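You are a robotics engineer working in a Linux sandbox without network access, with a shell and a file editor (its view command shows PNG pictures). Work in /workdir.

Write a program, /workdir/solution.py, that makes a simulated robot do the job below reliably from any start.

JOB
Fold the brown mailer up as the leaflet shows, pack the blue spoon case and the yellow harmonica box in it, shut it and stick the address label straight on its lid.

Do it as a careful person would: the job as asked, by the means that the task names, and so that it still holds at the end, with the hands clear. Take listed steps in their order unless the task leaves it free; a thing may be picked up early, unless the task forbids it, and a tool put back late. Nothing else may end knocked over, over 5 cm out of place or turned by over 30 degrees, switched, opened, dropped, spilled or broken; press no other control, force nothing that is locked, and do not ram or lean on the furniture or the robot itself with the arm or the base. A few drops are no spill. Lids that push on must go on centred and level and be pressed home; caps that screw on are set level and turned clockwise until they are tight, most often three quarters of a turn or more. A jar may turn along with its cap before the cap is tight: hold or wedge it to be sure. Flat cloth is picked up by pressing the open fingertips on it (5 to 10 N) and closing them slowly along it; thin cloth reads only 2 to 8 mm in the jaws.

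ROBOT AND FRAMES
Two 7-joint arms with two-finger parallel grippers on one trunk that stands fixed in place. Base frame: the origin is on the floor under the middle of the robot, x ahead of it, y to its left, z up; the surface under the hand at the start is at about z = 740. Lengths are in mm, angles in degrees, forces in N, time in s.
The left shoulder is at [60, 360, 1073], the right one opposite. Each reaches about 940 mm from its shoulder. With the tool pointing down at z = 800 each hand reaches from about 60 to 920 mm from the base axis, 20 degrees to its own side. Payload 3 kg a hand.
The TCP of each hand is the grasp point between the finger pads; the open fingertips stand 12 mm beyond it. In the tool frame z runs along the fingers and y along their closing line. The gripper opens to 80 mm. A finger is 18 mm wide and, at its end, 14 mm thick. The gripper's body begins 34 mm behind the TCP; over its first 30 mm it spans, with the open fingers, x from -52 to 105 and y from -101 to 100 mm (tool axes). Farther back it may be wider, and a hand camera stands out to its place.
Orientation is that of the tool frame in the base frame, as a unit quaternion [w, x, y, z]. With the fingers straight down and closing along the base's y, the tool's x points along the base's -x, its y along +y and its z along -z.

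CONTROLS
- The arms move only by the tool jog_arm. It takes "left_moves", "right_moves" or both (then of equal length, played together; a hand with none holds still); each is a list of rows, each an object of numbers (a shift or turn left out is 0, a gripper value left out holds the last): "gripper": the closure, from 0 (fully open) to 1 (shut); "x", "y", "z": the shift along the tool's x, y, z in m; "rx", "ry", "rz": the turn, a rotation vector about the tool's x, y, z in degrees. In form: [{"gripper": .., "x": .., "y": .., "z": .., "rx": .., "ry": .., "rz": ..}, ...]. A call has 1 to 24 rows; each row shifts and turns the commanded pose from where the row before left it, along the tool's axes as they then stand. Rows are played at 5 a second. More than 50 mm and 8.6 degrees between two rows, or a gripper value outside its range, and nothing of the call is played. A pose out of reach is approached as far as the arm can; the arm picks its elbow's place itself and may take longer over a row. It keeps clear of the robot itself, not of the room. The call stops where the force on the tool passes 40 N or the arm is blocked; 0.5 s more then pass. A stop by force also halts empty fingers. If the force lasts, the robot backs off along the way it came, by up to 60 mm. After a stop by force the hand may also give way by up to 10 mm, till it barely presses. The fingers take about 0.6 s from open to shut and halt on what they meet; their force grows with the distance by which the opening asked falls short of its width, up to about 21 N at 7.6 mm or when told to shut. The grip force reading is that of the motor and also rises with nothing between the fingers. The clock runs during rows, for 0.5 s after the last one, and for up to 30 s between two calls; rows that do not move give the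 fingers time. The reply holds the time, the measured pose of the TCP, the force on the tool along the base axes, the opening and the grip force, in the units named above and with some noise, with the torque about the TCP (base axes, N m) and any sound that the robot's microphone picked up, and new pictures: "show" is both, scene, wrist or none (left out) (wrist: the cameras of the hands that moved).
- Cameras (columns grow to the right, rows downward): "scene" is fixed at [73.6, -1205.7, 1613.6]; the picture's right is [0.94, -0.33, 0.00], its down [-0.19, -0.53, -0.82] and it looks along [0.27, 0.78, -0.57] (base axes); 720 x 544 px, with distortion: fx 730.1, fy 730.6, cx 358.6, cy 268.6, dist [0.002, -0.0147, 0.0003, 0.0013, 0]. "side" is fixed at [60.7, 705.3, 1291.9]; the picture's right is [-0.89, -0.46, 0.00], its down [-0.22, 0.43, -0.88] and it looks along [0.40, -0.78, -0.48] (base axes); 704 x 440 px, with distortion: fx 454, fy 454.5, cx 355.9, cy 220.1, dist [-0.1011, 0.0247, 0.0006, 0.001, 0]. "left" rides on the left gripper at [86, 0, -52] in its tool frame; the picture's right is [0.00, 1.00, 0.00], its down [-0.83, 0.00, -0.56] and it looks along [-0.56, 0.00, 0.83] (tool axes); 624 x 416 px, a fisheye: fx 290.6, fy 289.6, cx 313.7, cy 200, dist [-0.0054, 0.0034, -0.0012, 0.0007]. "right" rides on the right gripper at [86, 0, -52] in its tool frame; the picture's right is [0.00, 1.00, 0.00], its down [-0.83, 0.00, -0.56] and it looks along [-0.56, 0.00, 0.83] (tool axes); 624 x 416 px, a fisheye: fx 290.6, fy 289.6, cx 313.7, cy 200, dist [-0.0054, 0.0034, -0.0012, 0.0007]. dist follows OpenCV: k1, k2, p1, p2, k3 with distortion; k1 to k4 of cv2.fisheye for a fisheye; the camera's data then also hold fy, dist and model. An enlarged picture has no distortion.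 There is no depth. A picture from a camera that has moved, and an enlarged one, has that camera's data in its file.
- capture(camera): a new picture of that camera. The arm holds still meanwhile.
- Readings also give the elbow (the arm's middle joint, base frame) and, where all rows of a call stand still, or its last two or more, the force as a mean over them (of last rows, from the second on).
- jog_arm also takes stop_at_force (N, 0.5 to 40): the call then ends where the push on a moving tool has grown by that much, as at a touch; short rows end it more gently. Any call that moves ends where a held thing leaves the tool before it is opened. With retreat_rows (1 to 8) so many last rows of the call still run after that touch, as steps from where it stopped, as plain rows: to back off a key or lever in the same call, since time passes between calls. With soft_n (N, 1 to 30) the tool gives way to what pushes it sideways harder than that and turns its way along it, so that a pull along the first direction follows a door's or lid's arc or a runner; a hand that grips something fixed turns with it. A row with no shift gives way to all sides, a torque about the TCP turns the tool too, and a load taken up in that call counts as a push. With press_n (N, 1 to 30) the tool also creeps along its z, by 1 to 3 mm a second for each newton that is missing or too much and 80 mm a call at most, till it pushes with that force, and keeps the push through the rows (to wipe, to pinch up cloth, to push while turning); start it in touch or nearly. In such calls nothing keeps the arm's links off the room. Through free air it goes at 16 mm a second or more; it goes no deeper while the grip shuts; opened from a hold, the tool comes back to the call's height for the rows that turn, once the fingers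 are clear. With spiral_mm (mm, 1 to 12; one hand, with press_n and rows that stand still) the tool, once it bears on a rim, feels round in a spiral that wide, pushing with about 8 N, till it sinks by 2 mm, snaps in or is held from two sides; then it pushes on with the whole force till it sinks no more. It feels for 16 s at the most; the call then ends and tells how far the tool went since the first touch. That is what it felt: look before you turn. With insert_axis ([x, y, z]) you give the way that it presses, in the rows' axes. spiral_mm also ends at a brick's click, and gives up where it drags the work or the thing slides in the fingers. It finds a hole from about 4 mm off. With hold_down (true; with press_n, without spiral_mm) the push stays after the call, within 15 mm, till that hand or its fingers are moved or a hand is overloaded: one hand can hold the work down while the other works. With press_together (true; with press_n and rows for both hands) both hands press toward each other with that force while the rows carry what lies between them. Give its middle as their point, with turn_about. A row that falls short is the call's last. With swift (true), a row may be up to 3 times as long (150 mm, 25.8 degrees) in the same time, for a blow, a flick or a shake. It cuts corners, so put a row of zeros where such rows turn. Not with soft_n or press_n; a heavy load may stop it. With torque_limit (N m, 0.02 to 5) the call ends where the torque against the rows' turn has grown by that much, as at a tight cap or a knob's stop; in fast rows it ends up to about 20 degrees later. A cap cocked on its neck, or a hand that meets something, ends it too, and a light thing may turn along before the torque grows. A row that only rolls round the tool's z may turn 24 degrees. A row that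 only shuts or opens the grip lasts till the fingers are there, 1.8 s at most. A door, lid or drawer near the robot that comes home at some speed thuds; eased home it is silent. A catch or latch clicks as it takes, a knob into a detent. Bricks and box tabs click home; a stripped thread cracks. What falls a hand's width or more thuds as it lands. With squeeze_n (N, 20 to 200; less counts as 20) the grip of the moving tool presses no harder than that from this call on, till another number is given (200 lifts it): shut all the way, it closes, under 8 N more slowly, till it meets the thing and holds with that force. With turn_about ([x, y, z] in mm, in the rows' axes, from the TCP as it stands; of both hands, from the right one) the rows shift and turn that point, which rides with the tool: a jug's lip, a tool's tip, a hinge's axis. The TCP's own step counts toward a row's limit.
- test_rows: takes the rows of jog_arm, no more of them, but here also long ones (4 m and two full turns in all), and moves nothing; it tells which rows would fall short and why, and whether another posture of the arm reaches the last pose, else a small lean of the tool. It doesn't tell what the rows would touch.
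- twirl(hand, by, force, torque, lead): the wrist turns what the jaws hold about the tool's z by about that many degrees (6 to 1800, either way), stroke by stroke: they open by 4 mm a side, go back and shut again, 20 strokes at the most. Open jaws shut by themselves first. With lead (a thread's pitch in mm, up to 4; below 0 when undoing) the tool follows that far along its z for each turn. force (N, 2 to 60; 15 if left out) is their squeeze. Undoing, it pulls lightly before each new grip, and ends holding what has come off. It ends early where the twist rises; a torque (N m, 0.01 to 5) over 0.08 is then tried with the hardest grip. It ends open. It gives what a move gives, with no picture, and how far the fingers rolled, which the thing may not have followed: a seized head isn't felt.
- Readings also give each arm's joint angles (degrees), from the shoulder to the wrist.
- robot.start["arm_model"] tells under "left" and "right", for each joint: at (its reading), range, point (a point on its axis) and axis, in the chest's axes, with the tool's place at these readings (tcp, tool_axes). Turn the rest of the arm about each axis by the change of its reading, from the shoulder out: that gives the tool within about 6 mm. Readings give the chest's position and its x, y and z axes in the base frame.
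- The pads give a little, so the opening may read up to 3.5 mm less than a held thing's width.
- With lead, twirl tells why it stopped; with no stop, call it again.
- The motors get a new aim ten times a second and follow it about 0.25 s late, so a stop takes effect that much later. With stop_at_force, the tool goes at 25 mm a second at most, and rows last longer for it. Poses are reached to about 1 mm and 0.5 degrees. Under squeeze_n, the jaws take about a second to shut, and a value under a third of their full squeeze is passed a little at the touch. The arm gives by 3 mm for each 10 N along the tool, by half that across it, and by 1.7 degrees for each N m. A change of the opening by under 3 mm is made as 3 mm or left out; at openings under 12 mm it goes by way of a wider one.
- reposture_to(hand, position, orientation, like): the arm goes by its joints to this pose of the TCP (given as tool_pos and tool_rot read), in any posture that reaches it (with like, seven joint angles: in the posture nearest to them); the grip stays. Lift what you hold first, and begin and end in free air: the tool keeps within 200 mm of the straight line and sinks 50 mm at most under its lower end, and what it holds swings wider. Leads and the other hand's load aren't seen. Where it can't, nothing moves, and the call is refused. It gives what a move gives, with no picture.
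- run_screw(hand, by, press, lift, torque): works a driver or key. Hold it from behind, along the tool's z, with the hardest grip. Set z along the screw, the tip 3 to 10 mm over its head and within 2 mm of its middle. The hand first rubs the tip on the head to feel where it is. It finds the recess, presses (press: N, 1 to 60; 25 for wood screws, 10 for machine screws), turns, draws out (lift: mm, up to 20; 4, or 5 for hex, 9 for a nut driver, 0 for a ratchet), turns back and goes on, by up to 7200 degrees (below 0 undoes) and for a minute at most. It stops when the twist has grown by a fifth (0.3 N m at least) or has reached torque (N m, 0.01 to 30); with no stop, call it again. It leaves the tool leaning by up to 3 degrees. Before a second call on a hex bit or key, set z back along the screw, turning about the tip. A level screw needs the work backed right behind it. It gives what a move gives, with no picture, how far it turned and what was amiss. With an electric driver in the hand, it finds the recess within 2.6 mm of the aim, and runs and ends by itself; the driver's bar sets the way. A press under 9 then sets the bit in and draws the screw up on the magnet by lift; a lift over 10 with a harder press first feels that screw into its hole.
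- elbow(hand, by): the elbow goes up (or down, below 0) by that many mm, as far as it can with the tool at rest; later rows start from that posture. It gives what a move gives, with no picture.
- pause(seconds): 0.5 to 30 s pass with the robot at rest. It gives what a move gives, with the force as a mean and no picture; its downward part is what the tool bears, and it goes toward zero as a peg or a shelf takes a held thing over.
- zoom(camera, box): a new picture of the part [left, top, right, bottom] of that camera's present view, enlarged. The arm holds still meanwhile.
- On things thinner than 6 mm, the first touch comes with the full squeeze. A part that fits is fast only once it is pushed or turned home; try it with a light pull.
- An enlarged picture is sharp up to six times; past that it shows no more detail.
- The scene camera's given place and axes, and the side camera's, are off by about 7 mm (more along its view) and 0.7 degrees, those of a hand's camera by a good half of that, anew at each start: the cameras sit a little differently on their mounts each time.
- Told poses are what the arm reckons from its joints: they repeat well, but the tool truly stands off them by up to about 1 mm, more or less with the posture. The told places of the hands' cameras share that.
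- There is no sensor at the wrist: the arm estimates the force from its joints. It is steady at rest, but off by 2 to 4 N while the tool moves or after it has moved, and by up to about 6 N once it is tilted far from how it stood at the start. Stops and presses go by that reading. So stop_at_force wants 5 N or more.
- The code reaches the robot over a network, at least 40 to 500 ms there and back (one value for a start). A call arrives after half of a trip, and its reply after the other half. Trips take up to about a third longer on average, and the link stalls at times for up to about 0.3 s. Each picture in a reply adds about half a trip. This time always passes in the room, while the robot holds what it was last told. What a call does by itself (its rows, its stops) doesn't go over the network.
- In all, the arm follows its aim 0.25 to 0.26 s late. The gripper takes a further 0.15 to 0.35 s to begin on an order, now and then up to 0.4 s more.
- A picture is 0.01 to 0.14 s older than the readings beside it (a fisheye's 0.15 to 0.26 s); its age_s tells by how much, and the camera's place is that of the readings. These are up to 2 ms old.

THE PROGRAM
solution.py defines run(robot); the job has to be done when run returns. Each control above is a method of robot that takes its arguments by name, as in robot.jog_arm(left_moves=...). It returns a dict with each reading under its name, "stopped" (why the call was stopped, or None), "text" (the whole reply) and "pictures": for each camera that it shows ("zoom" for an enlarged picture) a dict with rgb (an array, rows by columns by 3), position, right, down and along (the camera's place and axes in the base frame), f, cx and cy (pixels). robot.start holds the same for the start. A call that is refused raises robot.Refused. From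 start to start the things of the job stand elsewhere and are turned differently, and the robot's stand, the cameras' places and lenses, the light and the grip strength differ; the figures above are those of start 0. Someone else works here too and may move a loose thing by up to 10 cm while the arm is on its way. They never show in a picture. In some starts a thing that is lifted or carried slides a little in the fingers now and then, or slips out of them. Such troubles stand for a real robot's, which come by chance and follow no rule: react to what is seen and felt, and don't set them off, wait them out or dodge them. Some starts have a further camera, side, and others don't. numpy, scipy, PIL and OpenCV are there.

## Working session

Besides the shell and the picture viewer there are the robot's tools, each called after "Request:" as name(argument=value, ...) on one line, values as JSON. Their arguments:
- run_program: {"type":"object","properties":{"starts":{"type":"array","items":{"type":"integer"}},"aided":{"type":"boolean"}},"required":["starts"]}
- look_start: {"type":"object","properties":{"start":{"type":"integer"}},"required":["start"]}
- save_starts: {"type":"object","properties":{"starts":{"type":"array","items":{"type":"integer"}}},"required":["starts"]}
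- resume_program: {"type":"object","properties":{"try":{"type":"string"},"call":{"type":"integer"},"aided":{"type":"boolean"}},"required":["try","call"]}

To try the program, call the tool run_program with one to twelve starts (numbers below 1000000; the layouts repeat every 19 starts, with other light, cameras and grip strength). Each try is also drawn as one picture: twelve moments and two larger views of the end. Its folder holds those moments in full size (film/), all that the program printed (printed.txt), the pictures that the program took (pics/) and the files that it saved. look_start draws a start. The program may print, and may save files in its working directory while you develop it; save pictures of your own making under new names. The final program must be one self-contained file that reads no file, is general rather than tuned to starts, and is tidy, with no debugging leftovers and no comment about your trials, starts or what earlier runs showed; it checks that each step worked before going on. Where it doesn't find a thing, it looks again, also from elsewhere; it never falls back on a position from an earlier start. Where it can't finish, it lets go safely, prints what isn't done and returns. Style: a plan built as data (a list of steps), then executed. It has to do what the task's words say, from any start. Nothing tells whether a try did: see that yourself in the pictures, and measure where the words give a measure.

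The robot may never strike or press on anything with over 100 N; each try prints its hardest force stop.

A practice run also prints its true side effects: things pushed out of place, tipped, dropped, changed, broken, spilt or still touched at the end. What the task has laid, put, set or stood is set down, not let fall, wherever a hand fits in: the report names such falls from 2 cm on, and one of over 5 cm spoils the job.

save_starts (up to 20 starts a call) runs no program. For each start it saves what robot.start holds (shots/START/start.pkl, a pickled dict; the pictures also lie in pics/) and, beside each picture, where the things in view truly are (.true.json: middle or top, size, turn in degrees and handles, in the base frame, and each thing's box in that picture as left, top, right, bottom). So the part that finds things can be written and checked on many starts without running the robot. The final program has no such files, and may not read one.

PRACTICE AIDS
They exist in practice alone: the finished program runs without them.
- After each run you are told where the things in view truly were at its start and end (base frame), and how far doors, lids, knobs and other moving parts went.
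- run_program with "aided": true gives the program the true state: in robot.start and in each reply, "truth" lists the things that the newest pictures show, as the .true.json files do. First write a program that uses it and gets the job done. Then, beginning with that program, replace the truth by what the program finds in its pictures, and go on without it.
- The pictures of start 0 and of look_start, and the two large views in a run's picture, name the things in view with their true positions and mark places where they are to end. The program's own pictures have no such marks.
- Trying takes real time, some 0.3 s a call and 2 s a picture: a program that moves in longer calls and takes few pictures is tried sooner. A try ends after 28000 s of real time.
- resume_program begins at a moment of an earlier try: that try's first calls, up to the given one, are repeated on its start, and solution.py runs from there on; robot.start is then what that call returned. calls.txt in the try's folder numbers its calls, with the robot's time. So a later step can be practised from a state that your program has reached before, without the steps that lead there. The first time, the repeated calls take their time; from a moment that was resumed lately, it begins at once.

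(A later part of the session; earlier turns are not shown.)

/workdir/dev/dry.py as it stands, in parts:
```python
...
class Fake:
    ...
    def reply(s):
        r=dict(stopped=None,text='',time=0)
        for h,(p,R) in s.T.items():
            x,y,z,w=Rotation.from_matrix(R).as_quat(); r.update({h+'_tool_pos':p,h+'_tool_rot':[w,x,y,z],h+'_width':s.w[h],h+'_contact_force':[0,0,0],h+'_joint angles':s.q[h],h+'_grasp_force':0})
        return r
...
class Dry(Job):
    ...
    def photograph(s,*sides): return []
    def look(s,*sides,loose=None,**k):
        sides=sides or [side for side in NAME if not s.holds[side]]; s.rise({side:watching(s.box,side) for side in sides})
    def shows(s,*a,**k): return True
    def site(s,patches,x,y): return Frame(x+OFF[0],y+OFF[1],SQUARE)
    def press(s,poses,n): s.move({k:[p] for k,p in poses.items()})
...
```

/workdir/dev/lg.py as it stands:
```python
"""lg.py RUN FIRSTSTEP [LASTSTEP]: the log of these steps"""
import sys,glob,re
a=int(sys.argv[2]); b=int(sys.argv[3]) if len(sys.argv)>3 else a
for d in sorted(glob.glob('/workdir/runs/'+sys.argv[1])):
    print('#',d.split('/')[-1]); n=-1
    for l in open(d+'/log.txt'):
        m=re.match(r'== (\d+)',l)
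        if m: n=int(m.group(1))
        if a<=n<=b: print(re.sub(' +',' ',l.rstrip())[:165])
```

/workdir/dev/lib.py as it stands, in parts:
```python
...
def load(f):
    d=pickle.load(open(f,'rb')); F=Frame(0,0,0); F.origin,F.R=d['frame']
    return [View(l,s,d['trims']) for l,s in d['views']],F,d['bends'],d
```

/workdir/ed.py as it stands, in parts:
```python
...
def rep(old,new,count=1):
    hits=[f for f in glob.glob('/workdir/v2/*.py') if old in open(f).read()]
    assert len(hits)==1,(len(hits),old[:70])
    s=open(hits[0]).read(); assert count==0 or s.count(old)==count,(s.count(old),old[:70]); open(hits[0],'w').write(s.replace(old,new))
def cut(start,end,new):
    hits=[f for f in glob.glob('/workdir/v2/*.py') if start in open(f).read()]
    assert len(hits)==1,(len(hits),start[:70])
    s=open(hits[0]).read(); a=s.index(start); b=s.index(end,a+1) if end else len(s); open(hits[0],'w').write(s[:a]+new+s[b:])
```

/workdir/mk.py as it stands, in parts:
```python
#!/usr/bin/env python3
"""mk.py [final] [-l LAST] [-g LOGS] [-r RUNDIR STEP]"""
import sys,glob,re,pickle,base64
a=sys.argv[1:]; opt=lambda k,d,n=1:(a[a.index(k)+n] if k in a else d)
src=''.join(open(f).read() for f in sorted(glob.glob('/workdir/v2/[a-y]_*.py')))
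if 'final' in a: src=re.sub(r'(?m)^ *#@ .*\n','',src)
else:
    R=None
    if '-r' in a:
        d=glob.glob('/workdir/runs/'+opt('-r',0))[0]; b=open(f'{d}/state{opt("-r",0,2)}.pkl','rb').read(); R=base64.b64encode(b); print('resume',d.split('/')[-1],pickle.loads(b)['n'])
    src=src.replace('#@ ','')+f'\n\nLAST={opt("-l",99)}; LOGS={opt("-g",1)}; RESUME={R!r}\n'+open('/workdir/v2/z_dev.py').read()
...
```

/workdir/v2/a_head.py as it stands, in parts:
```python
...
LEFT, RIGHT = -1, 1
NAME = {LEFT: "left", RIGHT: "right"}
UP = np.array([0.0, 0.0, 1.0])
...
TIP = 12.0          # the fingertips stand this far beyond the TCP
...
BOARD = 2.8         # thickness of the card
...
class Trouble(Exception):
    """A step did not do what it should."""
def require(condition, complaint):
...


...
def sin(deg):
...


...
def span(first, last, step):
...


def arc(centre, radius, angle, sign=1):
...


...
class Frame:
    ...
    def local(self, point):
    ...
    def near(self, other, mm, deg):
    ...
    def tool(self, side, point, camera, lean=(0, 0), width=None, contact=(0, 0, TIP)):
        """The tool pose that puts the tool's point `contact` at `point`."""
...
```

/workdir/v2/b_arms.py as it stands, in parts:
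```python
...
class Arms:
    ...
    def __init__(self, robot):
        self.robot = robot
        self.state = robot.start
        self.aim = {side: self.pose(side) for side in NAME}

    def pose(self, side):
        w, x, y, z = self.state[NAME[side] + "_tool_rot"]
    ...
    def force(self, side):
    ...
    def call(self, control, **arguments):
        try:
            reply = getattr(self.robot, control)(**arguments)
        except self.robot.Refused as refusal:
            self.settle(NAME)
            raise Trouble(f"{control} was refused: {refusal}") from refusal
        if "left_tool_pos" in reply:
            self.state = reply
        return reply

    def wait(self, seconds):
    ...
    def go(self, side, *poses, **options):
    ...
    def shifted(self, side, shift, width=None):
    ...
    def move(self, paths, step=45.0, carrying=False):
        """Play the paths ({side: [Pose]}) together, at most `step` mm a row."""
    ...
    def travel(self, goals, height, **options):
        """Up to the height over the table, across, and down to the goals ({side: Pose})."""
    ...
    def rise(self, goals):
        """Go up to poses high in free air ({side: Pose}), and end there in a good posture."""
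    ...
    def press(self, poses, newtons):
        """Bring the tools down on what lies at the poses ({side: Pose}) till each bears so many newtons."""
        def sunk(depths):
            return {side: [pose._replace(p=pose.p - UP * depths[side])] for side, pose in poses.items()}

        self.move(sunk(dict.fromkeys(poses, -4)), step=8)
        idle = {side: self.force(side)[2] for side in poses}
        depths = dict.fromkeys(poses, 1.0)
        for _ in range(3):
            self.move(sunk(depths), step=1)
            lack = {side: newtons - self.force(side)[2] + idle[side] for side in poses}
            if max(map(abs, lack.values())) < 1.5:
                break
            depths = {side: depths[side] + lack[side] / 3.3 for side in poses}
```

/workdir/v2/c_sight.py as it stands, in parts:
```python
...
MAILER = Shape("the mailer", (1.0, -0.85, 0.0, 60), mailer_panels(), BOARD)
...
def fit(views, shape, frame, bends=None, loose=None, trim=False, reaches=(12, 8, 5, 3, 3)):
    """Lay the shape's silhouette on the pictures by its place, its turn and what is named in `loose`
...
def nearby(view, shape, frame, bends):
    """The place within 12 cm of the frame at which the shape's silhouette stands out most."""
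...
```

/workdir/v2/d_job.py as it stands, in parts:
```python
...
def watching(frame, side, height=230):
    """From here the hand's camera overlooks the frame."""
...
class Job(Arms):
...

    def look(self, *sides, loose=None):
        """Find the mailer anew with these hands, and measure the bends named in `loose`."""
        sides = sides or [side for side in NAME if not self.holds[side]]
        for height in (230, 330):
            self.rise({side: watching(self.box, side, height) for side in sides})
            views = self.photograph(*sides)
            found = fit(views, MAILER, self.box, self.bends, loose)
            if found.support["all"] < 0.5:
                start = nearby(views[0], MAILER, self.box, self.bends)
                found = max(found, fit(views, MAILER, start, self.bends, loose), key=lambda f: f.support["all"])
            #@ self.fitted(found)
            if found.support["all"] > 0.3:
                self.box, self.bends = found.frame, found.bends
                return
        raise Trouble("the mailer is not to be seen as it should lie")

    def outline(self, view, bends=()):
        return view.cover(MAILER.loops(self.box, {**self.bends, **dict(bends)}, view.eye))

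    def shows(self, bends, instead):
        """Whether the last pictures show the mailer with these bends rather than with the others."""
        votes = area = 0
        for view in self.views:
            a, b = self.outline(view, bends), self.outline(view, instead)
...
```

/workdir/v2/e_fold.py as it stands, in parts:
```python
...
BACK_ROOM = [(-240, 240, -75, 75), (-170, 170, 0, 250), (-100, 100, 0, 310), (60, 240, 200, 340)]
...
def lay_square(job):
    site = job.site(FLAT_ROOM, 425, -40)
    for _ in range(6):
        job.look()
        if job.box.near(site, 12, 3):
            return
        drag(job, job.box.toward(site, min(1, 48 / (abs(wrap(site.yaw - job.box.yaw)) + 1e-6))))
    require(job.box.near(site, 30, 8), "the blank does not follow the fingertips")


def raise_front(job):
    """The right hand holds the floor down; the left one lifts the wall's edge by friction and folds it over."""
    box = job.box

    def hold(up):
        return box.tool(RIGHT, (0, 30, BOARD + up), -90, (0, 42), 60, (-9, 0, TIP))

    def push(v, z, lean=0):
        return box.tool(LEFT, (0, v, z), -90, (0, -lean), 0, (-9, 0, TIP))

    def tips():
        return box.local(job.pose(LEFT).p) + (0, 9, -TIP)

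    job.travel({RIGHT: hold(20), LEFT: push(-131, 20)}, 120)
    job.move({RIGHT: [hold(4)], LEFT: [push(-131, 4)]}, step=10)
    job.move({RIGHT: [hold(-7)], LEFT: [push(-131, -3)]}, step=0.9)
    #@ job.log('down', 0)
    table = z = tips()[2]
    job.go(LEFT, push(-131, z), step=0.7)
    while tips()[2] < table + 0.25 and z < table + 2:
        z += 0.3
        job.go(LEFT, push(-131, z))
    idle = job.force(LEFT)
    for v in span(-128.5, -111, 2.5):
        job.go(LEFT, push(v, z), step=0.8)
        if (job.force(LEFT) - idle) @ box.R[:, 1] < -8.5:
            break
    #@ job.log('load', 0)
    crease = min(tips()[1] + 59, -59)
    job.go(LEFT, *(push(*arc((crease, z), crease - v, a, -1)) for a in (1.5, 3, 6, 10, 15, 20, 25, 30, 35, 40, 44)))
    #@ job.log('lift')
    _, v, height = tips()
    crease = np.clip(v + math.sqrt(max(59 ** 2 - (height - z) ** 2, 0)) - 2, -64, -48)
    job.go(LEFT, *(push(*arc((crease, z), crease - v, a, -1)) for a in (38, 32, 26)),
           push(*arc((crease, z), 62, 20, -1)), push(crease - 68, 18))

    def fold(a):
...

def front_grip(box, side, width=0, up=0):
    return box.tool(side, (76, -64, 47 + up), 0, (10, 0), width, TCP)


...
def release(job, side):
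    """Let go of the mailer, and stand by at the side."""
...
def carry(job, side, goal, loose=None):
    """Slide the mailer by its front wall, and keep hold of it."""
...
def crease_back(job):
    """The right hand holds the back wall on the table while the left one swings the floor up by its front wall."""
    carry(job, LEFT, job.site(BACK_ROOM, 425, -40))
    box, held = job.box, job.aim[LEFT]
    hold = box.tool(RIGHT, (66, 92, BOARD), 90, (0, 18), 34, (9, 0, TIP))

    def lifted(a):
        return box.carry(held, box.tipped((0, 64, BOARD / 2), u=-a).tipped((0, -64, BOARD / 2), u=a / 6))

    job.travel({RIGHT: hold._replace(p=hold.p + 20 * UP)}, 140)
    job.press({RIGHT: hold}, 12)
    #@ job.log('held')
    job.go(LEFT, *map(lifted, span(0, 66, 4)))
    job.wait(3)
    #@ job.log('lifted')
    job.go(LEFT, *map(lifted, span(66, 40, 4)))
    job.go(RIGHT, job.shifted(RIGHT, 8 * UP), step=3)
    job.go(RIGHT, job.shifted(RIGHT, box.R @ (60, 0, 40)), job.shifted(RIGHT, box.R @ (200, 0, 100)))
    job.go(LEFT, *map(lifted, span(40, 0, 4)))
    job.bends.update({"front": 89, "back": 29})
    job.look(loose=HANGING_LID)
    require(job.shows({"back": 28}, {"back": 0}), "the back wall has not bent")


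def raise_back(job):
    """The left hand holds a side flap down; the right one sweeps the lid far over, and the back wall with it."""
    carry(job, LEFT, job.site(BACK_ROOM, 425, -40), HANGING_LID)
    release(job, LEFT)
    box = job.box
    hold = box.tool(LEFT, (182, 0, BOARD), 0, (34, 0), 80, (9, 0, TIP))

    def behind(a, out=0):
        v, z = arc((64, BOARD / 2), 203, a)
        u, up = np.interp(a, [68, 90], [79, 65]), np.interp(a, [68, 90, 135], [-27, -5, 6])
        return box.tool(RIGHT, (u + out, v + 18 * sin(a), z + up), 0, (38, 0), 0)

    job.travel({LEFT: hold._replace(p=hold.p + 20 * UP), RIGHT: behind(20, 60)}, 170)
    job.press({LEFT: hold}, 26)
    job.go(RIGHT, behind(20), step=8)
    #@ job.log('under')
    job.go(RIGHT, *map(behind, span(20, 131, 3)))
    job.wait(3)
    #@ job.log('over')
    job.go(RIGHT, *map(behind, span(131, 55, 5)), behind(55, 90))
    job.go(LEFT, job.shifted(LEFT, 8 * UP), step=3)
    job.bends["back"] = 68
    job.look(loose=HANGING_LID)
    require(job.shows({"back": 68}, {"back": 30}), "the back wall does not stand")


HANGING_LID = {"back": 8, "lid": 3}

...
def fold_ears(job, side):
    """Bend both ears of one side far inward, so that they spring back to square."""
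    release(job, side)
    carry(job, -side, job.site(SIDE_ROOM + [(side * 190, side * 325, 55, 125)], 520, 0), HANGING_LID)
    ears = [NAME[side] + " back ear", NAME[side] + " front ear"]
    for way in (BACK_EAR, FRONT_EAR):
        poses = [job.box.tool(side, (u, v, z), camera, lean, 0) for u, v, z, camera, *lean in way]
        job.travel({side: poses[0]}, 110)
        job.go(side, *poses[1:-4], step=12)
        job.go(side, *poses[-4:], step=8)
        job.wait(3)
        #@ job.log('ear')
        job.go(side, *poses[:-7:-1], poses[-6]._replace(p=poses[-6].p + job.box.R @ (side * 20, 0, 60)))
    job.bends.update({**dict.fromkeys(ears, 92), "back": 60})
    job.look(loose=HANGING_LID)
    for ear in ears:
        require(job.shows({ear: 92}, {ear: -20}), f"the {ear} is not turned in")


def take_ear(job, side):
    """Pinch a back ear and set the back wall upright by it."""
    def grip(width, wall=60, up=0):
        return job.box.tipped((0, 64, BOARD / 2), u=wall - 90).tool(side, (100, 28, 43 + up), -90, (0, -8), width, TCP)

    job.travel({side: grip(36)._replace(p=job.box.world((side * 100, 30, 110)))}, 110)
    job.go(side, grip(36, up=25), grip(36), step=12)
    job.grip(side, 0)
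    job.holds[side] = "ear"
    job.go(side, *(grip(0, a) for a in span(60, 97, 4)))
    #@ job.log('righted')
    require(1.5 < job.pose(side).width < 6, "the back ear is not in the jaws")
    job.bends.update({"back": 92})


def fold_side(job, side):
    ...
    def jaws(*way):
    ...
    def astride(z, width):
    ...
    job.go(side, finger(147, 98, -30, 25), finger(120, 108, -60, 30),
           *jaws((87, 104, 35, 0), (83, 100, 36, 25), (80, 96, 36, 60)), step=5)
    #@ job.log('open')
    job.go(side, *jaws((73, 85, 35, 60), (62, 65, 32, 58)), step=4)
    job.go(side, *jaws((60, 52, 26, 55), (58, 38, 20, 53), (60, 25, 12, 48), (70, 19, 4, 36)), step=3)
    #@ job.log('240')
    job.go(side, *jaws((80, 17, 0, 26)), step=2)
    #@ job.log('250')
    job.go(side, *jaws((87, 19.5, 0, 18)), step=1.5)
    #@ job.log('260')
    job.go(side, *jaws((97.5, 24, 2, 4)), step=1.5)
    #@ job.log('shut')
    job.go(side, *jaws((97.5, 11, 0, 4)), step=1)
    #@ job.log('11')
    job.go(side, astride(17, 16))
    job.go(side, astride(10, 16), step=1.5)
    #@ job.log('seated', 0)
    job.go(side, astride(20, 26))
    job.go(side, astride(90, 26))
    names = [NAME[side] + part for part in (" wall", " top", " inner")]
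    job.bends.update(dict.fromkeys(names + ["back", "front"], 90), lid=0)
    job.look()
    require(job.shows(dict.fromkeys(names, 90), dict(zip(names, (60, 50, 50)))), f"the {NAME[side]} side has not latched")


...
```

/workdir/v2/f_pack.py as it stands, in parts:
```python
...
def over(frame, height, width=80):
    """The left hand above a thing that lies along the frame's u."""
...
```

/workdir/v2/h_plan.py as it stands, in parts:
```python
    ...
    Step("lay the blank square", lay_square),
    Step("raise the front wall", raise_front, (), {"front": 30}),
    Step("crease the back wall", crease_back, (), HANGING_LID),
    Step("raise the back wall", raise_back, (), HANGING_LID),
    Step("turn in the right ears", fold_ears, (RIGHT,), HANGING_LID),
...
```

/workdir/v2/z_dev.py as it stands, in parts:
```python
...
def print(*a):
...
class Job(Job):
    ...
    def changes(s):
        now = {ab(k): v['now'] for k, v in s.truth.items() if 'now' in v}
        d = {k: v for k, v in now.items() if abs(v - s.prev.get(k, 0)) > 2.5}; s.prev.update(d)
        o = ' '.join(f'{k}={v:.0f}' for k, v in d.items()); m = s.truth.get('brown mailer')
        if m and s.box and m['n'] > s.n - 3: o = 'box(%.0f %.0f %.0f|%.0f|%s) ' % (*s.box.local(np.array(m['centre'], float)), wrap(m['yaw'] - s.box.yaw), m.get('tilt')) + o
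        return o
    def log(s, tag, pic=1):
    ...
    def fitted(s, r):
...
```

```bash
cd /workdir && python3 dev/lg.py '084_start40' 7 8 | sed 's/ q[-0-9,]*//g' | cut -c1-170; sed -n '/== 7/,/== 9/p' runs/078_start29/printed.txt | grep "240\|250\|260\|shut\| 11 \|seated\|TEXT" | sed 's/  */ /g; s/ q[-0-9,]*//g' | cut -c1-150
```

```text
# 084_start40
== 7 fold the right side (call 306, 605 s)
[311] righted L(-100 24 40)F(1 -0 3)w3 R(74 -64 48)F(1 -2 1)w3 box(1 1 2|1|0) back=89
[318] look sup 0.72 moved(-0 -1|-0.0) back~88 | box(1 1 1|1|0)
[321] rolled L(-115 24 38)F(2 -1 2)w3 R(254 -29 102)F(1 -1 -1)w0 box(-6 4 43|2|24) lbear=88 lwall=24
[325] open L(-99 25 40)F(0 1 3)w3 R(111 -28 90)F(2 -2 3)w60 box(2 4 1|1|0) rinne=12 rtop=29 rwall=90 lwall=9
[328] 240 L(-100 25 40)F(-1 1 4)w3 R(88 -29 32)F(1 -3 3)w36 box(-0 2 1|1|0) rinne=46 rtop=99
 TEXT[329] stopped in row 3 (right hand): the held thing left the tool; the commanded pose is now the measured one
[331] 250 L(-100 25 40)F(0 1 -0)w3 R(92 -29 31)F(1 -5 4)w25 box(-0 3 1|1|0) rinne=60
[333] 260 L(-100 25 40)F(1 1 0)w3 R(95 -29 32)F(2 -3 3)w20 box(-0 3 1|1|0) rinne=78 rtop=87
[335] shut L(-100 25 40)F(1 1 1)w3 R(100 -29 35)F(2 -2 -1)w9 box(-0 2 2|1|0) rinne=109 rtop=71
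[337] 11 L(-100 25 40)F(1 2 0)w3 R(100 -29 34)F(5 -11 26)w9 box(-0 3 2|1|0) rinne=102 rtop=78
 TEXT[338] heard: click, click
[339] seated L(-100 25 40)F(1 1 -0)w3 R(99 -28 28)F(1 -5 14)w16 box(-0 3 1|1|0) rinne=91 rtop=88
[346] look sup 0.49 moved(-1 4|1.3) | box(2 -0 1|0|0)
 shows right wall 0.53 of 1393
== 8 fold the left side (call 346, 682 s)
[350] pinch L(-99 23 40)F(3 -0 1)w3 R(76 -63 47)F(-0 -1 0)w3 box(3 1 2|0|0)
[356] look sup 0.46 moved(5 2|0.3) | box(-1 -1 2|-0|0)
[359] rolled L(-256 -27 102)F(1 -2 -1)w0 R(93 -66 56)F(1 -3 -0)w3 box(9 -1 43|-0|24)
[363] open L(-112 -27 91)F(2 -2 0)w60 R(72 -66 47)F(0 0 -1)w3 box(-0 -1 2|-0|0) linne=13 ltop=27 lwall=90
[366] 240 L(-89 -27 32)F(1 -1 1)w35 R(72 -66 47)F(2 -0 -0)w3 box(-0 -1 2|-0|0) linne=48 ltop=99
[368] 250 L(-93 -27 31)F(4 -1 -1)w26 R(71 -66 47)F(-1 -2 3)w3 box(-1 -1 2|-0|0) linne=59
[370] 260 L(-96 -28 33)F(3 0 -0)w20 R(72 -66 47)F(0 -1 1)w3 box(-1 -1 2|-0|0) linne=77 ltop=87
[372] shut L(-100 -27 36)F(-1 -0 -5)w9 R(72 -66 47)F(3 -1 2)w3 box(-0 -1 2|-0|0) linne=110 ltop=70
[374] 11 L(-100 -27 35)F(-8 -9 23)w9 R(72 -66 47)F(5 -1 1)w3 box(1 -1 1|-0|0) linne=107 ltop=73
[376] seated L(-100 -27 30)F(-0 -5 14)w16 R(71 -66 47)F(-1 -0 1)w3 box(-0 -1 1|-0|0) ltop=70
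[383] look sup 0.54 moved(0 3|-0.7) | box(-0 -4 2|1|0)
 shows left wall 0.43 of 1458
[208] 240 L(-100 26 38)F(-1 2 1)w3 R(88 -24 31)F(2 -2 4)w36 box(-5 -6 1|-3|0) rinne=55 rtop=99
[210] 250 L(-100 26 38)F(-3 3 1)w3 R(91 -24 31)F(3 -1 4)w27 box(-2 -4 2|-2|0) rbear=90 lbear=91 rinne=62
[212] 260 L(-98 25 38)F(3 1 2)w3 R(93 -24 32)F(-2 -0 1)w21 box(-0 -4 2|-2|0) rinne=76 rtop=88
[214] shut L(-98 24 38)F(3 -2 4)w3 R(99 -24 36)F(-2 2 -1)w11 box(-0 -4 2|-2|0) rinne=108 rtop=70
 TEXT[215] heard: click, click
[216] 11 L(-99 25 38)F(2 -1 2)w3 R(99 -23 32)F(3 -3 19)w9 box(-1 -4 1|-1|0) rinne=100 rtop=80
[218] seated L(-100 26 38)F(-0 1 2)w3 R(98 -23 28)F(2 -3 12)w16 box(-2 -2 1|-1|0) rinne=94 rtop=86
[240] open L(-111 -22 88)F(1 0 5)w60 R(70 -64 48)F(1 1 0)w3 box(-2 1 2|-1|0) linne=13 ltop=30 lwall=90
[243] 240 L(-90 -22 29)F(1 1 5)w35 R(70 -64 48)F(1 -0 1)w3 box(-2 1 2|0|0) linne=50 ltop=99
[245] 250 L(-93 -22 29)F(0 1 6)w26 R(70 -64 48)F(1 -0 0)w3 box(-2 1 1|0|0) linne=60
[247] 260 L(-96 -23 31)F(3 1 4)w23 R(69 -64 48)F(-1 0 1)w3 box(-3 0 2|0|0) linne=71 ltop=92
[249] shut L(-101 -23 35)F(0 1 2)w10 R(70 -65 49)F(1 0 1)w3 box(-2 0 2|0|0) linne=109 ltop=69
 TEXT[250] heard: click, click
[251] 11 L(-100 -22 29)F(-3 -1 20)w9 R(71 -65 48)F(3 0 1)w3 box(-1 0 2|-1|0) linne=99 ltop=82
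[253] seated L(-99 -22 28)F(1 -3 20)w16 R(70 -65 48)F(1 1 -0)w3 box(-1 0 2|0|0) linne=91 ltop=89
The mailer is folded, packed, shut and labelled.
```

```bash
cd /workdir && for f in runs/0[2-8]*/printed.txt; do if grep -q "click" $f; then echo "# $f"; grep -B1 -A1 "heard: click" $f | sed 's/  */ /g; s/ q[-0-9,]*//g' | grep -v "^--" | cut -c1-125 | sed 's/box([^)]*)//'; fi; done | tail -48
```

```text
# runs/055_start10/printed.txt
[170] 12 L[-172.6 -12.4 141.4] F[0 0 1] w0 R[96.7 -23.2 33.7] F[0 -4 22] w9 box[-4 -3 2] -90 0 bwal=84 rwtop=79 riwal=101
 TEXT[171] heard: click, click
[173] 10 L[-172.6 -12.5 141.5] F[0 0 1] w0 R[96.4 -22.9 32.8] F[-1 -3 24] w9 box[-4 -3 2] -90 0 bwal=87 rwtop=80 riwal=100
# runs/056_start10/printed.txt
[217] shut L[-98. -23.4 33.2] F[-1 -1 9] w14 R[74.7 -64.6 48.1] F[-2 0 0] w3 box[-1 0 1] -90 0 liwal=103 lwtop=70 lowal=90
 TEXT[218] heard: click, click
[220] 11 L[-99.3 -22.8 31.1] F[-3 -4 21] w10 R[75.6 -64.6 48.1] F[2 0 1] w3 box[0 0 1] -90 0 liwal=99 lwtop=82
# runs/078_start29/printed.txt
[214] shut L(-98 24 38)F(3 -2 4)w3 R(99 -24 36)F(-2 2 -1)w11  rinne=108 rtop=70
 TEXT[215] heard: click, click
[216] 11 L(-99 25 38)F(2 -1 2)w3 R(99 -23 32)F(3 -3 19)w9  rinne=100 rtop=80
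[249] shut L(-101 -23 35)F(0 1 2)w10 R(70 -65 49)F(1 0 1)w3  linne=109 ltop=69
 TEXT[250] heard: click, click
[251] 11 L(-100 -22 29)F(-3 -1 20)w9 R(71 -65 48)F(3 0 1)w3  linne=99 ltop=82
```

```bash
cd /workdir && grep -l "rwtop\|lwtop\|rtop\|ltop" runs/*/printed.txt | tr '\n' ' '; for r in 053 054 055 057; do echo "# $r"; grep "wtop" runs/${r}_*/printed.txt | sed 's/  */ /g; s/L\[[^]]*\] F\[[^]]*\] w[0-9]* R/R/' | cut -c1-130 | tail -7; done; python3 - <<'E'
import json,glob
t=json.load(open(glob.glob('/workdir/start0/pics/000_scene*true*')[0])) if glob.glob('/workdir/start0/pics/000_scene*true*') else json.load(open(glob.glob('/workdir/shots/*/pics/*scene*true.json')[0]))
t=t.get('things',t) if isinstance(t,dict) else t
for x in t:
    if 'right inner' in x['name'] or x['name']=='brown mailer' or 'top' in x['name'] and 'right' in x['name']: print(x)
E
```

```text
runs/040_start10/printed.txt runs/043_start10/printed.txt runs/045_start10/printed.txt runs/046_start10/printed.txt runs/047_start10/printed.txt runs/049_start10/printed.txt runs/050_start10/printed.txt runs/051_start10/printed.txt runs/053_start10/printed.txt runs/054_start10/printed.txt runs/055_start10/printed.txt runs/056_start10/printed.txt runs/059_start10/printed.txt runs/062_start10/printed.txt runs/063_start10/printed.txt runs/064_start10/printed.txt runs/071_start29/printed.txt runs/072_start19/printed.txt runs/072_start23/printed.txt runs/072_start29/printed.txt runs/077_start29/printed.txt runs/078_start29/printed.txt # 053
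[150] 180 R[92.9 -23.1 61.6] F[2 1 5] w57 box[-1 -2 1] -90 0 rwtop=66 riwal=20
[154] freed R[92.3 -23.5 61. ] F[0 1 2] w57 box[-2 -2 1] -90 0 rwtop=69 riwal=18
[157] 210 R[89.5 -23.4 51.5] F[1 2 4] w44 box[2 -3 1] -90 0 rbear=94 bwal=81 rwtop=66 riwal=56
[160] 240 R[91.8 -23.5 42.9] F[-1 0 6] w28 box[0 -3 1] -90 0 rbear=89 rowal=88 rwtop=63 riwal=88
[167] shut R[99.6 -23.5 33.5] F[0 1 3] w10 box[0 -2 1] -90 0 lfear=90 rwtop=64 riwal=115
[173] 12 R[99.4 -23.2 30.2] F[3 -3 16] w10 box[0 -2 1] -90 0 bwal=83 rwtop=69 riwal=110
[179] done R[99.6 -23.4 122.1] F[0 -2 0] w31 box[9 -48 56] -89 56 lowal=9 rowal=87 rwtop=46 riwal=90 fwal=86
# 054
[157] freed R[91.7 -23.5 46.5] F[0 2 4] w48 box[0 -3 1] -91 0 rbear=93 bwal=83 rwtop=75 riwal=47
[160] 240 R[92.2 -22.8 43. ] F[2 1 4] w28 box[0 -3 1] -90 0 rbear=89 rowal=88 rwtop=80 riwal=70
[163] 260 R[95.1 -23.6 37.4] F[-2 -1 11] w18 box[-1 -3 1] -90 0 bwal=84 rwtop=83 riwal=84
[166] shut R[98.4 -23.3 37.4] F[0 1 11] w14 box[1 -3 1] -90 0 rbear=91 rowal=90 rwtop=71 riwal=102
[172] 12 R[98.9 -22.6 29.9] F[2 1 15] w12 box[0 -3 1] -90 0 lfear=90 rbear=90 rwtop=70 riwal=107
[177] opened R[98.7 -24.2 37.7] F[0 0 1] w28 box[7 -5 1] -90 0 rowal=88 rwtop=65 riwal=88
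[180] done R[99. -23.9 122.4] F[-2 0 1] w30 box[11 -40 59] -89 51 lowal=8 rwtop=61 riwal=84
# 055
[164] shut R[97.2 -23.7 37.2] F[-2 -1 9] w9 box[-3 -3 2] -90 0 lfear=90 rowal=90 rwtop=70 riwal=110
[170] 12 R[96.7 -23.2 33.7] F[0 -4 22] w9 box[-4 -3 2] -90 0 bwal=84 rwtop=79 riwal=101
[173] 10 R[96.4 -22.9 32.8] F[-1 -3 24] w9 box[-4 -3 2] -90 0 bwal=87 rwtop=80 riwal=100
[178] opened R[98.4 -23.4 32.4] F[0 0 2] w20 box[-3 -3 1] -90 0 rwtop=80
# 057
{'name': 'brown mailer', 'centre': [431.0, 33.0, 741.0], 'size': [206.0, 128.0, 3.0], 'yaw': -118.0, 'tilt': 0, 'foot_top_z': [740.0, 743.0], 'box': [307, 252, 437, 348]}
```

```bash
cd /workdir && python3 - <<'E'
import pickle
for n in (356,383):
    d=pickle.load(open(f'runs/084_start40/fit{n}.pkl','rb'))['truth']
    print({k[13:]:v.get('now') for k,v in d.items() if 'now' in v})
print(d['brown mailer left inner wall']); print(d['brown mailer right inner wall']);print(d['brown mailer'])
E
python3 dev/crop.py 2>&1 | tail -1; cat dev/crop.py; sed -n '370,378p' runs/084_start40/calls.txt | cut -c1-100
```

```text
{'right lid wing': -1.3, 'right back ear': 89.6, 'right inner wall': 91.4, 'right wall top': 87.9, 'right outer wall': 89.5, 'lid': -0.2, 'tuck flap': 1.1, 'back wall': 89.8, 'left back ear': 88.0, 'left inner wall': 0.2, 'left wall top': 0.1, 'left outer wall': 9.1, 'left lid wing': 0.9, 'right front ear': 89.6, 'left front ear': 89.0, 'front wall': 90.2}
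{'right lid wing': -1.2, 'right back ear': 89.6, 'right inner wall': 91.4, 'right wall top': 87.9, 'right outer wall': 89.5, 'lid': -0.2, 'tuck flap': 1.0, 'back wall': 89.7, 'left back ear': 89.6, 'left inner wall': 108.4, 'left wall top': 69.7, 'left outer wall': 89.8, 'left lid wing': 0.9, 'right front ear': 89.6, 'left front ear': 89.6, 'front wall': 90.0}
{'name': 'brown mailer left inner wall', 'centre': [543.0, 39.0, 774.0], 'handles': [[543.0, 39.0, 753.0]], 'moves': 'turns', 'axis': [1.0, 0.01, 0.0], 'pivot': [543.0, 40.0, 803.0], 'now': 108.4, 'shut_open': [90.0, 0.0], 'n': 378}
{'name': 'brown mailer right inner wall', 'centre': [545.0, -153.0, 772.0], 'handles': [[545.0, -153.0, 751.0]], 'moves': 'turns', 'axis': [-1.0, -0.01, 0.0], 'pivot': [545.0, -154.0, 801.0], 'now': 91.4, 'shut_open': [90.0, 0.0], 'n': 383}
{'name': 'brown mailer', 'centre': [544.0, -57.0, 742.0], 'size': [206.0, 128.0, 3.0], 'yaw': -89.0, 'tilt': 0, 'foot_top_z': [740.0, 743.0], 'n': 383}
IndexError: list index out of range
import sys,json,glob,numpy as np,cv2
from PIL import Image
# crop.py RUN camera first last [half] [x y z]
d=glob.glob('/workdir/runs/'+sys.argv[1])[0]; cam=sys.argv[2]; a,b=int(sys.argv[3]),int(sys.argv[4]); h=int(sys.argv[5]) if len(sys.argv)>5 else 110
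P=np.array([float(x) for x in sys.argv[6:9]]) if len(sys.argv)>6 else np.array([480,-40,850.])
fs=sorted(glob.glob(f'{d}/pics/*_{cam}.png'))[a:b if b else None]; ims=[]
for f in fs:
    j=json.load(open(f[:-3]+'json')); q=P-j['position']; x,y,z=[q@j[k] for k in('right','down','along')]; c=(j['cx']+j['f']*x/z,j['cy']+j['f']*y/z)
    im=np.array(Image.open(f).convert('RGB').crop((int(c[0]-h),int(c[1]-h),int(c[0]+h),int(c[1]+h))).resize((440,440),Image.LANCZOS)); cv2.putText(im,f.split('/')[-1][:3],(4,16),0,.55,(255,0,0),2); ims.append(im)
while len(ims)%4: ims.append(ims[0]*0)
Image.fromarray(np.vstack([np.hstack(ims[i:i+4]) for i in range(0,len(ims),4)])).save('/tmp/v.png')
370 733.2 s capture
371 735.1 s jog_arm
372 735.5 s capture
373 739.3 s jog_arm
374 739.6 s capture
375 741.5 s jog_arm
376 743.6 s jog_arm
377 745.2 s jog_arm
378 746.5 s jog_arm
```

```bash
cd /workdir && cat ed.py && python3 - <<'E'
exec(open('/workdir/ed.py').read())
cut('def raise_front(job):','def front_grip(','''def raise_front(job):
    """The right hand holds the floor down; the left one lifts the wall's edge by friction and folds it over."""
    box, crease = job.box, -64
    if job.bends["front"] > 75:
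        return

    def hold(up):
        return box.tool(RIGHT, (0, 30, BOARD + up), -90, (0, 42), 60, (-9, 0, TIP))

    def fold(a):
        return edge_push(box, *arc((crease - 4, BOARD), 44, a, -1), np.interp(a, [70, 130], [20, 30]))

    job.travel({RIGHT: hold(20), LEFT: edge_push(box, -131, 20)}, 120)
    job.move({RIGHT: [hold(4)], LEFT: [edge_push(box, -131, 4)]}, step=10)
    job.move({RIGHT: [hold(-4.5)], LEFT: [edge_push(box, -131, -3)]}, step=0.9)
    if job.bends["front"] < 9:
        crease = prise_front(job)
    job.go(LEFT, edge_push(box, crease - 68, 9, 20), edge_push(box, crease - 56, 9, 20), *map(fold, span(12, 164, 6)))
    job.wait(3)
    #@ job.log('over')
    job.go(LEFT, *map(fold, span(156, 70, 8)))
    job.go(RIGHT, hold(8), step=3)
    job.move({LEFT: [box.tool(LEFT, (60, -100, 120), -90, (5, -15))], RIGHT: [box.tool(RIGHT, (70, 40, 100), -90, (5, 25))]})
    job.bends.update({"front": 88, "left front ear": -30, "right front ear": -30})
    job.look(loose={"front": 8, "left front ear": 15, "right front ear": 15})
    require(job.shows({"front": 88}, {"front": 45}), "the front wall does not stand")


''')
rep('''def raise_front(job):''','''def edge_push(box, v, z, lean=0):
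    return box.tool(LEFT, (0, v, z), -90, (0, -lean), 0, (-9, 0, TIP))


def prise_front(job):
    """From touching the table, skim up to the flat front wall and lift its edge till the crease gives.
    The blank slides a little; gives the v at which the crease ends up."""
    def push(v, z):
        return edge_push(job.box, v, z)

    def tips():
        return job.box.local(job.pose(LEFT).p) + (0, 9, -TIP)

    table = z = tips()[2]
    job.go(LEFT, push(-131, z), step=0.7)
    while tips()[2] < table + 0.25 and z < table + 2:
        z += 0.3
        job.go(LEFT, push(-131, z))
    idle = job.force(LEFT)
    for v in span(-128.5, -111, 2.5):
        job.go(LEFT, push(v, z), step=0.8)
        if (job.force(LEFT) - idle) @ job.box.R[:, 1] < -8.5:
            break
    #@ job.log('load', 0)
    crease = min(tips()[1] + 59, -59)
    job.go(LEFT, *(push(*arc((crease, z), crease - v, a, -1)) for a in (1.5, 3, 6, 10, 15, 20, 25, 30, 35, 40, 44)))
    #@ job.log('lift')
    _, v, height = tips()
    crease = np.clip(v + math.sqrt(max(59 ** 2 - (height - z) ** 2, 0)), -64, -48)
    job.go(LEFT, *(push(*arc((crease, z), radius, a, -1)) for radius, a in ((58, 38), (60, 32), (62, 26), (66, 20))),
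           push(crease - 68, 18))
    return crease


def raise_front(job):''')
rep('''    carry(job, LEFT, job.site(BACK_ROOM, 425, -40))
    box, held''','''    if job.bends["back"] > 18:
        return
    carry(job, LEFT, job.site(BACK_ROOM, 425, -40))
    box, held''')
cut('def raise_back(job):','HANGING_LID = ','''def raise_back(job):
    """The left hand holds the floor down; the right one sweeps the lid far over, and the back wall with it."""
    if job.bends["back"] > 48:
        return
    release(job, LEFT)
    box = job.box
    hold = box.tool(LEFT, (45, -12, BOARD), -90, (0, -22), 70, (9, 0, TIP))

    def behind(a, out=0):
        v, z = arc((64, BOARD / 2), 203, a)
        u, up = np.interp(a, [68, 90], [79, 65]), np.interp(a, [68, 90, 135], [-27, -5, 6])
        return box.tool(RIGHT, (u + out, v + 18 * sin(a), z + up), 0, (38, 0), 0)

    job.travel({LEFT: hold._replace(p=hold.p + box.R @ (0, 10, 25)), RIGHT: behind(20, 60)}, 170)
    job.press({LEFT: hold}, 15)
    job.go(RIGHT, behind(20), step=8)
    #@ job.log('under')
    job.go(RIGHT, *map(behind, span(20, 116, 3)))
    job.wait(8)
    #@ job.log('over')
    job.go(RIGHT, *map(behind, span(116, 50, 5)), behind(50, 90))
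    job.go(LEFT, job.shifted(LEFT, 8 * UP), job.shifted(LEFT, box.R @ (0, 10, 25)), step=5)
    job.look(loose={**HANGING_LID, "back": (30, 45, 60)})
    require(job.bends["back"] > 45, "the back wall does not stand")


''')
rep('''    job.bends.update({**dict.fromkeys(ears, 92), "back": 60})''','''    job.bends.update(dict.fromkeys(ears, 92))''')
rep('''    def grip(width, wall=60, up=0):''','''    def grip(width, wall=job.bends["back"], up=0):''')
rep('''for a in span(60, 97, 4)))''','''for a in span(job.bends["back"], 97, 4)))''')
cut('''    job.go(side, *jaws((87, 19.5, 0, 18)), step=1.5)''','''    job.go(side, astride(20, 26))''','''    for _ in range(3):
        job.go(side, *jaws((87, 19.5, 0, 18)), step=1.5)
        #@ job.log('260')
        job.go(side, *jaws((97.5, 24, 2, 4)), step=1.5)
        #@ job.log('shut')
        job.clicks = 0
        for z in (11, 7, 3, 0):
            job.go(side, *jaws((97.5, z, 0, 4)), step=1)
            #@ job.log(f'z{z}')
            if job.clicks or job.force(side)[2] > 30:
                break
        job.go(side, astride(8, 16), step=3)
        #@ job.log('seated')
        if job.clicks:
            break
''')
rep('''    job.look()
    require(job.shows(dict.fromkeys(names, 90), dict(zip(names, (60, 50, 50)))), f"the {NAME[side]} side has not latched")''','''    job.look()
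    require(job.clicks and job.shows(dict.fromkeys(names, 90), dict(zip(names, (60, 50, 50)))),
            f"the {NAME[side]} side has not latched")''')
rep('''        self.aim = {side: self.pose(side) for side in NAME}
''','''        self.aim = {side: self.pose(side) for side in NAME}
        self.clicks = 0
''')
rep('''            self.state = reply
''','''            self.state = reply
        self.clicks += len(re.findall(r"\\bclick", "".join(re.findall(r"heard:.*", reply["text"]))))
''')
cut('''    def look(self, *sides, loose=None):''','''    def outline(self''','''    def look(self, *sides, loose=None):
        """Find the mailer anew with these hands, and measure the bends named in `loose`: each is given
        with its spread, or with several angles at which it may stand."""
        sides = sides or [side for side in NAME if not self.holds[side]]
        loose = loose or {}
        spreads = {key: 8 if np.ndim(value) else value for key, value in loose.items()}
        guesses = [{**self.bends, key: angle} for key, value in loose.items() if np.ndim(value) for angle in value]
        for height in (230, 330):
            self.rise({side: watching(self.box, side, height) for side in sides})
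            views = self.photograph(*sides)
            fits = [fit(views, MAILER, self.box, bends, spreads) for bends in guesses or [self.bends]]
            found = max(fits, key=lambda f: f.support["all"])
            if found.support["all"] < 0.5:
                start = nearby(views[0], MAILER, self.box, found.bends)
                fits += [fit(views, MAILER, start, bends, spreads) for bends in guesses or [self.bends]]
                found = max(fits, key=lambda f: f.support["all"])
            #@ self.fitted(found)
            if found.support["all"] > 0.3:
                self.box, self.bends = found.frame, found.bends
                return
        raise Trouble("the mailer is not to be seen as it should lie")

''')
rep('''raise_front, (), {"front": 30}),''','''raise_front, (), {"front": (0, 16, 50, 88)}),''')
rep('''crease_back, (), HANGING_LID),''','''crease_back, (), {**HANGING_LID, "back": (0, 15, 28)}),''')
rep('''raise_back, (), HANGING_LID),''','''raise_back, (), {**HANGING_LID, "back": (30, 45, 60)}),''')
rep('''if abs(v - s.prev.get(k, 0)) > 2.5}''','''if abs(v - s.prev.get(k, 0)) > (0.9 if k[1:] in ('top', 'inne') else 2.5)}''')
E
grep -n "heard" runs/084_start40/log.txt | head -3; ./mk.py -l 8
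```

```text
import glob
def rep(old,new,count=1):
    hits=[f for f in glob.glob('/workdir/v2/*.py') if old in open(f).read()]
    assert len(hits)==1,(len(hits),old[:70])
    s=open(hits[0]).read(); assert count==0 or s.count(old)==count,(s.count(old),old[:70]); open(hits[0],'w').write(s.replace(old,new))
def cut(start,end,new):
    hits=[f for f in glob.glob('/workdir/v2/*.py') if start in open(f).read()]
    assert len(hits)==1,(len(hits),start[:70])
    s=open(hits[0]).read(); a=s.index(start); b=s.index(end,a+1) if end else len(s); open(hits[0],'w').write(s[:a]+new+s[b:])
102:  TEXT[338] heard: click, click
```

```bash
cd /workdir && python3 - <<'E'
exec(open('/workdir/ed.py').read())
rep('''    release(job, LEFT)
    box = job.box
    hold = box.tool(LEFT, (45''','''    site = job.site(BACK_ROOM, 425, -40)
    if not job.box.near(site, 30, 8):
        carry(job, LEFT, site, HANGING_LID)
    release(job, LEFT)
    box = job.box
    hold = box.tool(LEFT, (45''')
E
./mk.py -l 8
```

```text
(no output)
```

Request:
run_program(starts=[38,41], aided=true)

```text
start 38: the program ran to its end; ended at 618 s after 413 calls; force stops 1, the hardest at 40 N; side effects: none; picture: runs/085_start38/film.png
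truly, at the start (base frame, mm): brown mailer middle [456.0, -198.0, 741.0], turned -41.0 degrees; blue spoon case middle [379.0, 305.0, 756.0], turned -179.0 degrees; brown mailer inside top [458.0, -195.0, 743.0], turned -41.0 degrees; yellow harmonica box middle [376.0, 217.0, 757.0], turned 174.0 degrees; address label middle [411.0, -522.0, 815.0], turned -59.0 degrees; label feeder middle [442.0, -503.0, 777.0], turned -59.0 degrees; brown mailer right front ear middle [492.0, -352.0, 741.0], turned to -0.0 degrees (shut 90.0, open 0.0); brown mailer right inner wall middle [605.0, -328.0, 741.0], turned to 0.0 degrees (shut 90.0, open 0.0); brown mailer right wall top middle [581.0, -307.0, 741.0], turned to 0.0 degrees (shut 90.0, open 0.0); brown mailer right outer wall middle [556.0, -285.0, 741.0], turned to 0.0 degrees (shut 90.0, open 0.0); brown mailer left lid wing middle [493.0, 18.0, 741.0], turned to 0.0 degrees (shut 90.0, open 0.0); brown mailer left back ear middle [420.0, -44.0, 741.0], turned to 0.0 degrees (shut 90.0, open 0.0); brown mailer front wall middle [394.0, -268.0, 741.0], turned to 0.0 degrees (shut 90.0, open 0.0); brown mailer right back ear middle [613.0, -213.0, 741.0], turned to 0.0 degrees (shut 90.0, open 0.0); brown mailer left inner wall middle [307.0, -67.0, 741.0], turned to 0.0 degrees (shut 90.0, open 0.0); brown mailer left wall top middle [331.0, -88.0, 741.0], turned to 0.0 degrees (shut 90.0, open 0.0)
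truly, at the end (base frame, mm): brown mailer middle [541.0, -4.0, 741.0], turned -87.0 degrees; blue spoon case middle [380.0, 344.0, 756.0], turned -163.0 degrees; brown mailer inside top [545.0, -4.0, 743.0], turned -87.0 degrees; yellow harmonica box middle [402.0, 259.0, 757.0], turned -170.0 degrees; address label middle [411.0, -522.0, 815.0], turned -59.0 degrees; brown mailer right wall top middle [546.0, -104.0, 800.0], turned to 91.7 degrees (shut 90.0, open 0.0); brown mailer right inner wall middle [546.0, -100.0, 771.0], turned to 87.6 degrees (shut 90.0, open 0.0); brown mailer right outer wall middle [546.0, -107.0, 771.0], turned to 89.5 degrees (shut 90.0, open 0.0); brown mailer front wall middle [477.0, -7.0, 771.0], turned to 90.1 degrees (shut 90.0, open 0.0); brown mailer left lid wing middle [599.0, 113.0, 865.0], turned to -0.9 degrees (shut 90.0, open 0.0); brown mailer right lid wing middle [611.0, -114.0, 865.0], turned to -1.1 degrees (shut 90.0, open 0.0); brown mailer right back ear middle [581.0, -102.0, 770.0], turned to 89.6 degrees (shut 90.0, open 0.0); brown mailer tuck flap middle [605.0, 0.0, 951.0], turned to -0.1 degrees (shut 90.0, open 0.0); brown mailer lid middle [605.0, 0.0, 863.0], turned to -0.0 degrees (shut 90.0, open 0.0); brown mailer back wall middle [605.0, 0.0, 771.0], turned to 89.8 degrees (shut 90.0, open 0.0); brown mailer left wall top middle [535.0, 96.0, 800.0], turned to 92.9 degrees (shut 90.0, open 0.0)
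truly, parts that move: brown mailer right front ear turns from 90 (shut) to 0 (open) degrees: -0 at the start, -47.3 to 155.3 on the way, 89.6 at the end; brown mailer right inner wall turns from 90 (shut) to 0 (open) degrees: 0 at the start, 0 to 109 on the way, 87.6 at the end; brown mailer right wall top turns from 90 (shut) to 0 (open) degrees: 0 at the start, 0 to 99.2 on the way, 91.7 at the end; brown mailer right outer wall turns from 90 (shut) to 0 (open) degrees: 0 at the start, 0 to 90.4 on the way, 89.5 at the end; brown mailer left lid wing turns from 90 (shut) to 0 (open) degrees: 0 at the start, -1.1 to 0.6 on the way, -0.9 at the end; brown mailer left back ear turns from 90 (shut) to 0 (open) degrees: 0 at the start, 0 to 156.2 on the way, 89.6 at the end; brown mailer front wall turns from 90 (shut) to 0 (open) degrees: 0 at the start, 0 to 151.7 on the way, 90.1 at the end; brown mailer right back ear turns from 90 (shut) to 0 (open) degrees: 0 at the start, 0 to 157.5 on the way, 89.6 at the end
fold the left side: the left side has not latched
fold the left side: stopped in row 2 (left hand): the force on the tool passed its limit at 40 N (the readings
fold the left side: the left side has not latched
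Not done:

start 41: the program ran to its end; ended at 449 s after 249 calls; force stops 0; side effects: sold box front is still touched; picture: runs/085_start41/film.png
truly, at the start (base frame, mm): brown mailer middle [431.0, 33.0, 741.0], turned -118.0 degrees; blue spoon case middle [530.0, 390.0, 756.0], turned 94.0 degrees; brown mailer inside top [434.0, 31.0, 743.0], turned -118.0 degrees; yellow harmonica box middle [442.0, 389.0, 757.0], turned 87.0 degrees; address label middle [354.0, -428.0, 815.0], turned -58.0 degrees; brown mailer right lid wing middle [543.0, -155.0, 741.0], turned to 0.0 degrees (shut 90.0, open 0.0); brown mailer right back ear middle [452.0, -124.0, 741.0], turned to 0.0 degrees (shut 90.0, open 0.0); brown mailer lid middle [595.0, -54.0, 741.0], turned to 0.0 degrees (shut 90.0, open 0.0); brown mailer left inner wall middle [523.0, 208.0, 741.0], turned to 0.0 degrees (shut 90.0, open 0.0); brown mailer back wall middle [513.0, -11.0, 741.0], turned to -0.0 degrees (shut 90.0, open 0.0); brown mailer left wall top middle [508.0, 179.0, 741.0], turned to 0.0 degrees (shut 90.0, open 0.0); sold tray middle [486.0, 389.0, 745.0], turned 91.0 degrees; brown mailer tuck flap middle [673.0, -95.0, 741.0], turned to -0.0 degrees (shut 90.0, open 0.0); brown mailer left front ear middle [409.0, 189.0, 741.0], turned to -0.0 degrees (shut 90.0, open 0.0); brown mailer left outer wall middle [493.0, 150.0, 741.0], turned to 0.0 degrees (shut 90.0, open 0.0); brown mailer right outer wall middle [369.0, -85.0, 741.0], turned to 0.0 degrees (shut 90.0, open 0.0)
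truly, at the end (base frame, mm): brown mailer middle [523.0, -2.0, 742.0], turned -90.0 degrees; blue spoon case middle [530.0, 390.0, 756.0], turned 94.0 degrees; brown mailer inside top [527.0, -2.0, 743.0], turned -90.0 degrees; yellow harmonica box middle [442.0, 389.0, 757.0], turned 87.0 degrees; address label middle [354.0, -428.0, 815.0], turned -58.0 degrees; brown mailer right front ear middle [488.0, -102.0, 770.0], turned to 89.6 degrees (shut 90.0, open 0.0); brown mailer right inner wall middle [523.0, -99.0, 771.0], turned to 88.7 degrees (shut 90.0, open 0.0); brown mailer right wall top middle [523.0, -102.0, 801.0], turned to 90.7 degrees (shut 90.0, open 0.0); brown mailer right outer wall middle [523.0, -106.0, 771.0], turned to 89.5 degrees (shut 90.0, open 0.0); brown mailer front wall middle [459.0, -2.0, 771.0], turned to 90.2 degrees (shut 90.0, open 0.0); brown mailer right back ear middle [558.0, -102.0, 770.0], turned to 89.6 degrees (shut 90.0, open 0.0); brown mailer left lid wing middle [589.0, 111.0, 865.0], turned to -1.3 degrees (shut 90.0, open 0.0); brown mailer back wall middle [587.0, -2.0, 771.0], turned to 90.0 degrees (shut 90.0, open 0.0); brown mailer tuck flap middle [588.0, -3.0, 951.0], turned to -0.1 degrees (shut 90.0, open 0.0); brown mailer right lid wing middle [588.0, -116.0, 865.0], turned to -1.2 degrees (shut 90.0, open 0.0); brown mailer lid middle [588.0, -2.0, 863.0], turned to -0.4 degrees (shut 90.0, open 0.0)
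truly, parts that move: brown mailer right lid wing turns from 90 (shut) to 0 (open) degrees: 0 at the start, -1.3 to 0.9 on the way, -1.2 at the end; brown mailer right back ear turns from 90 (shut) to 0 (open) degrees: 0 at the start, 0 to 155.4 on the way, 89.6 at the end; brown mailer lid turns from 90 (shut) to 0 (open) degrees: 0 at the start, -0.7 to 7.3 on the way, -0.4 at the end; brown mailer left inner wall turns from 90 (shut) to 0 (open) degrees: 0 at the start, 0 to 109.7 on the way, 87.1 at the end; brown mailer back wall turns from 90 (shut) to 0 (open) degrees: -0 at the start, -0 to 110.7 on the way, 90 at the end; brown mailer left wall top turns from 90 (shut) to 0 (open) degrees: 0 at the start, 0 to 99.2 on the way, 92.2 at the end; brown mailer tuck flap turns from 90 (shut) to 0 (open) degrees: -0 at the start, -7.9 to -0 on the way, -0.1 at the end; brown mailer left front ear turns from 90 (shut) to 0 (open) degrees: -0 at the start, -53.7 to 154.8 on the way, 89.6 at the end
The mailer is folded, packed, shut and labelled.
```

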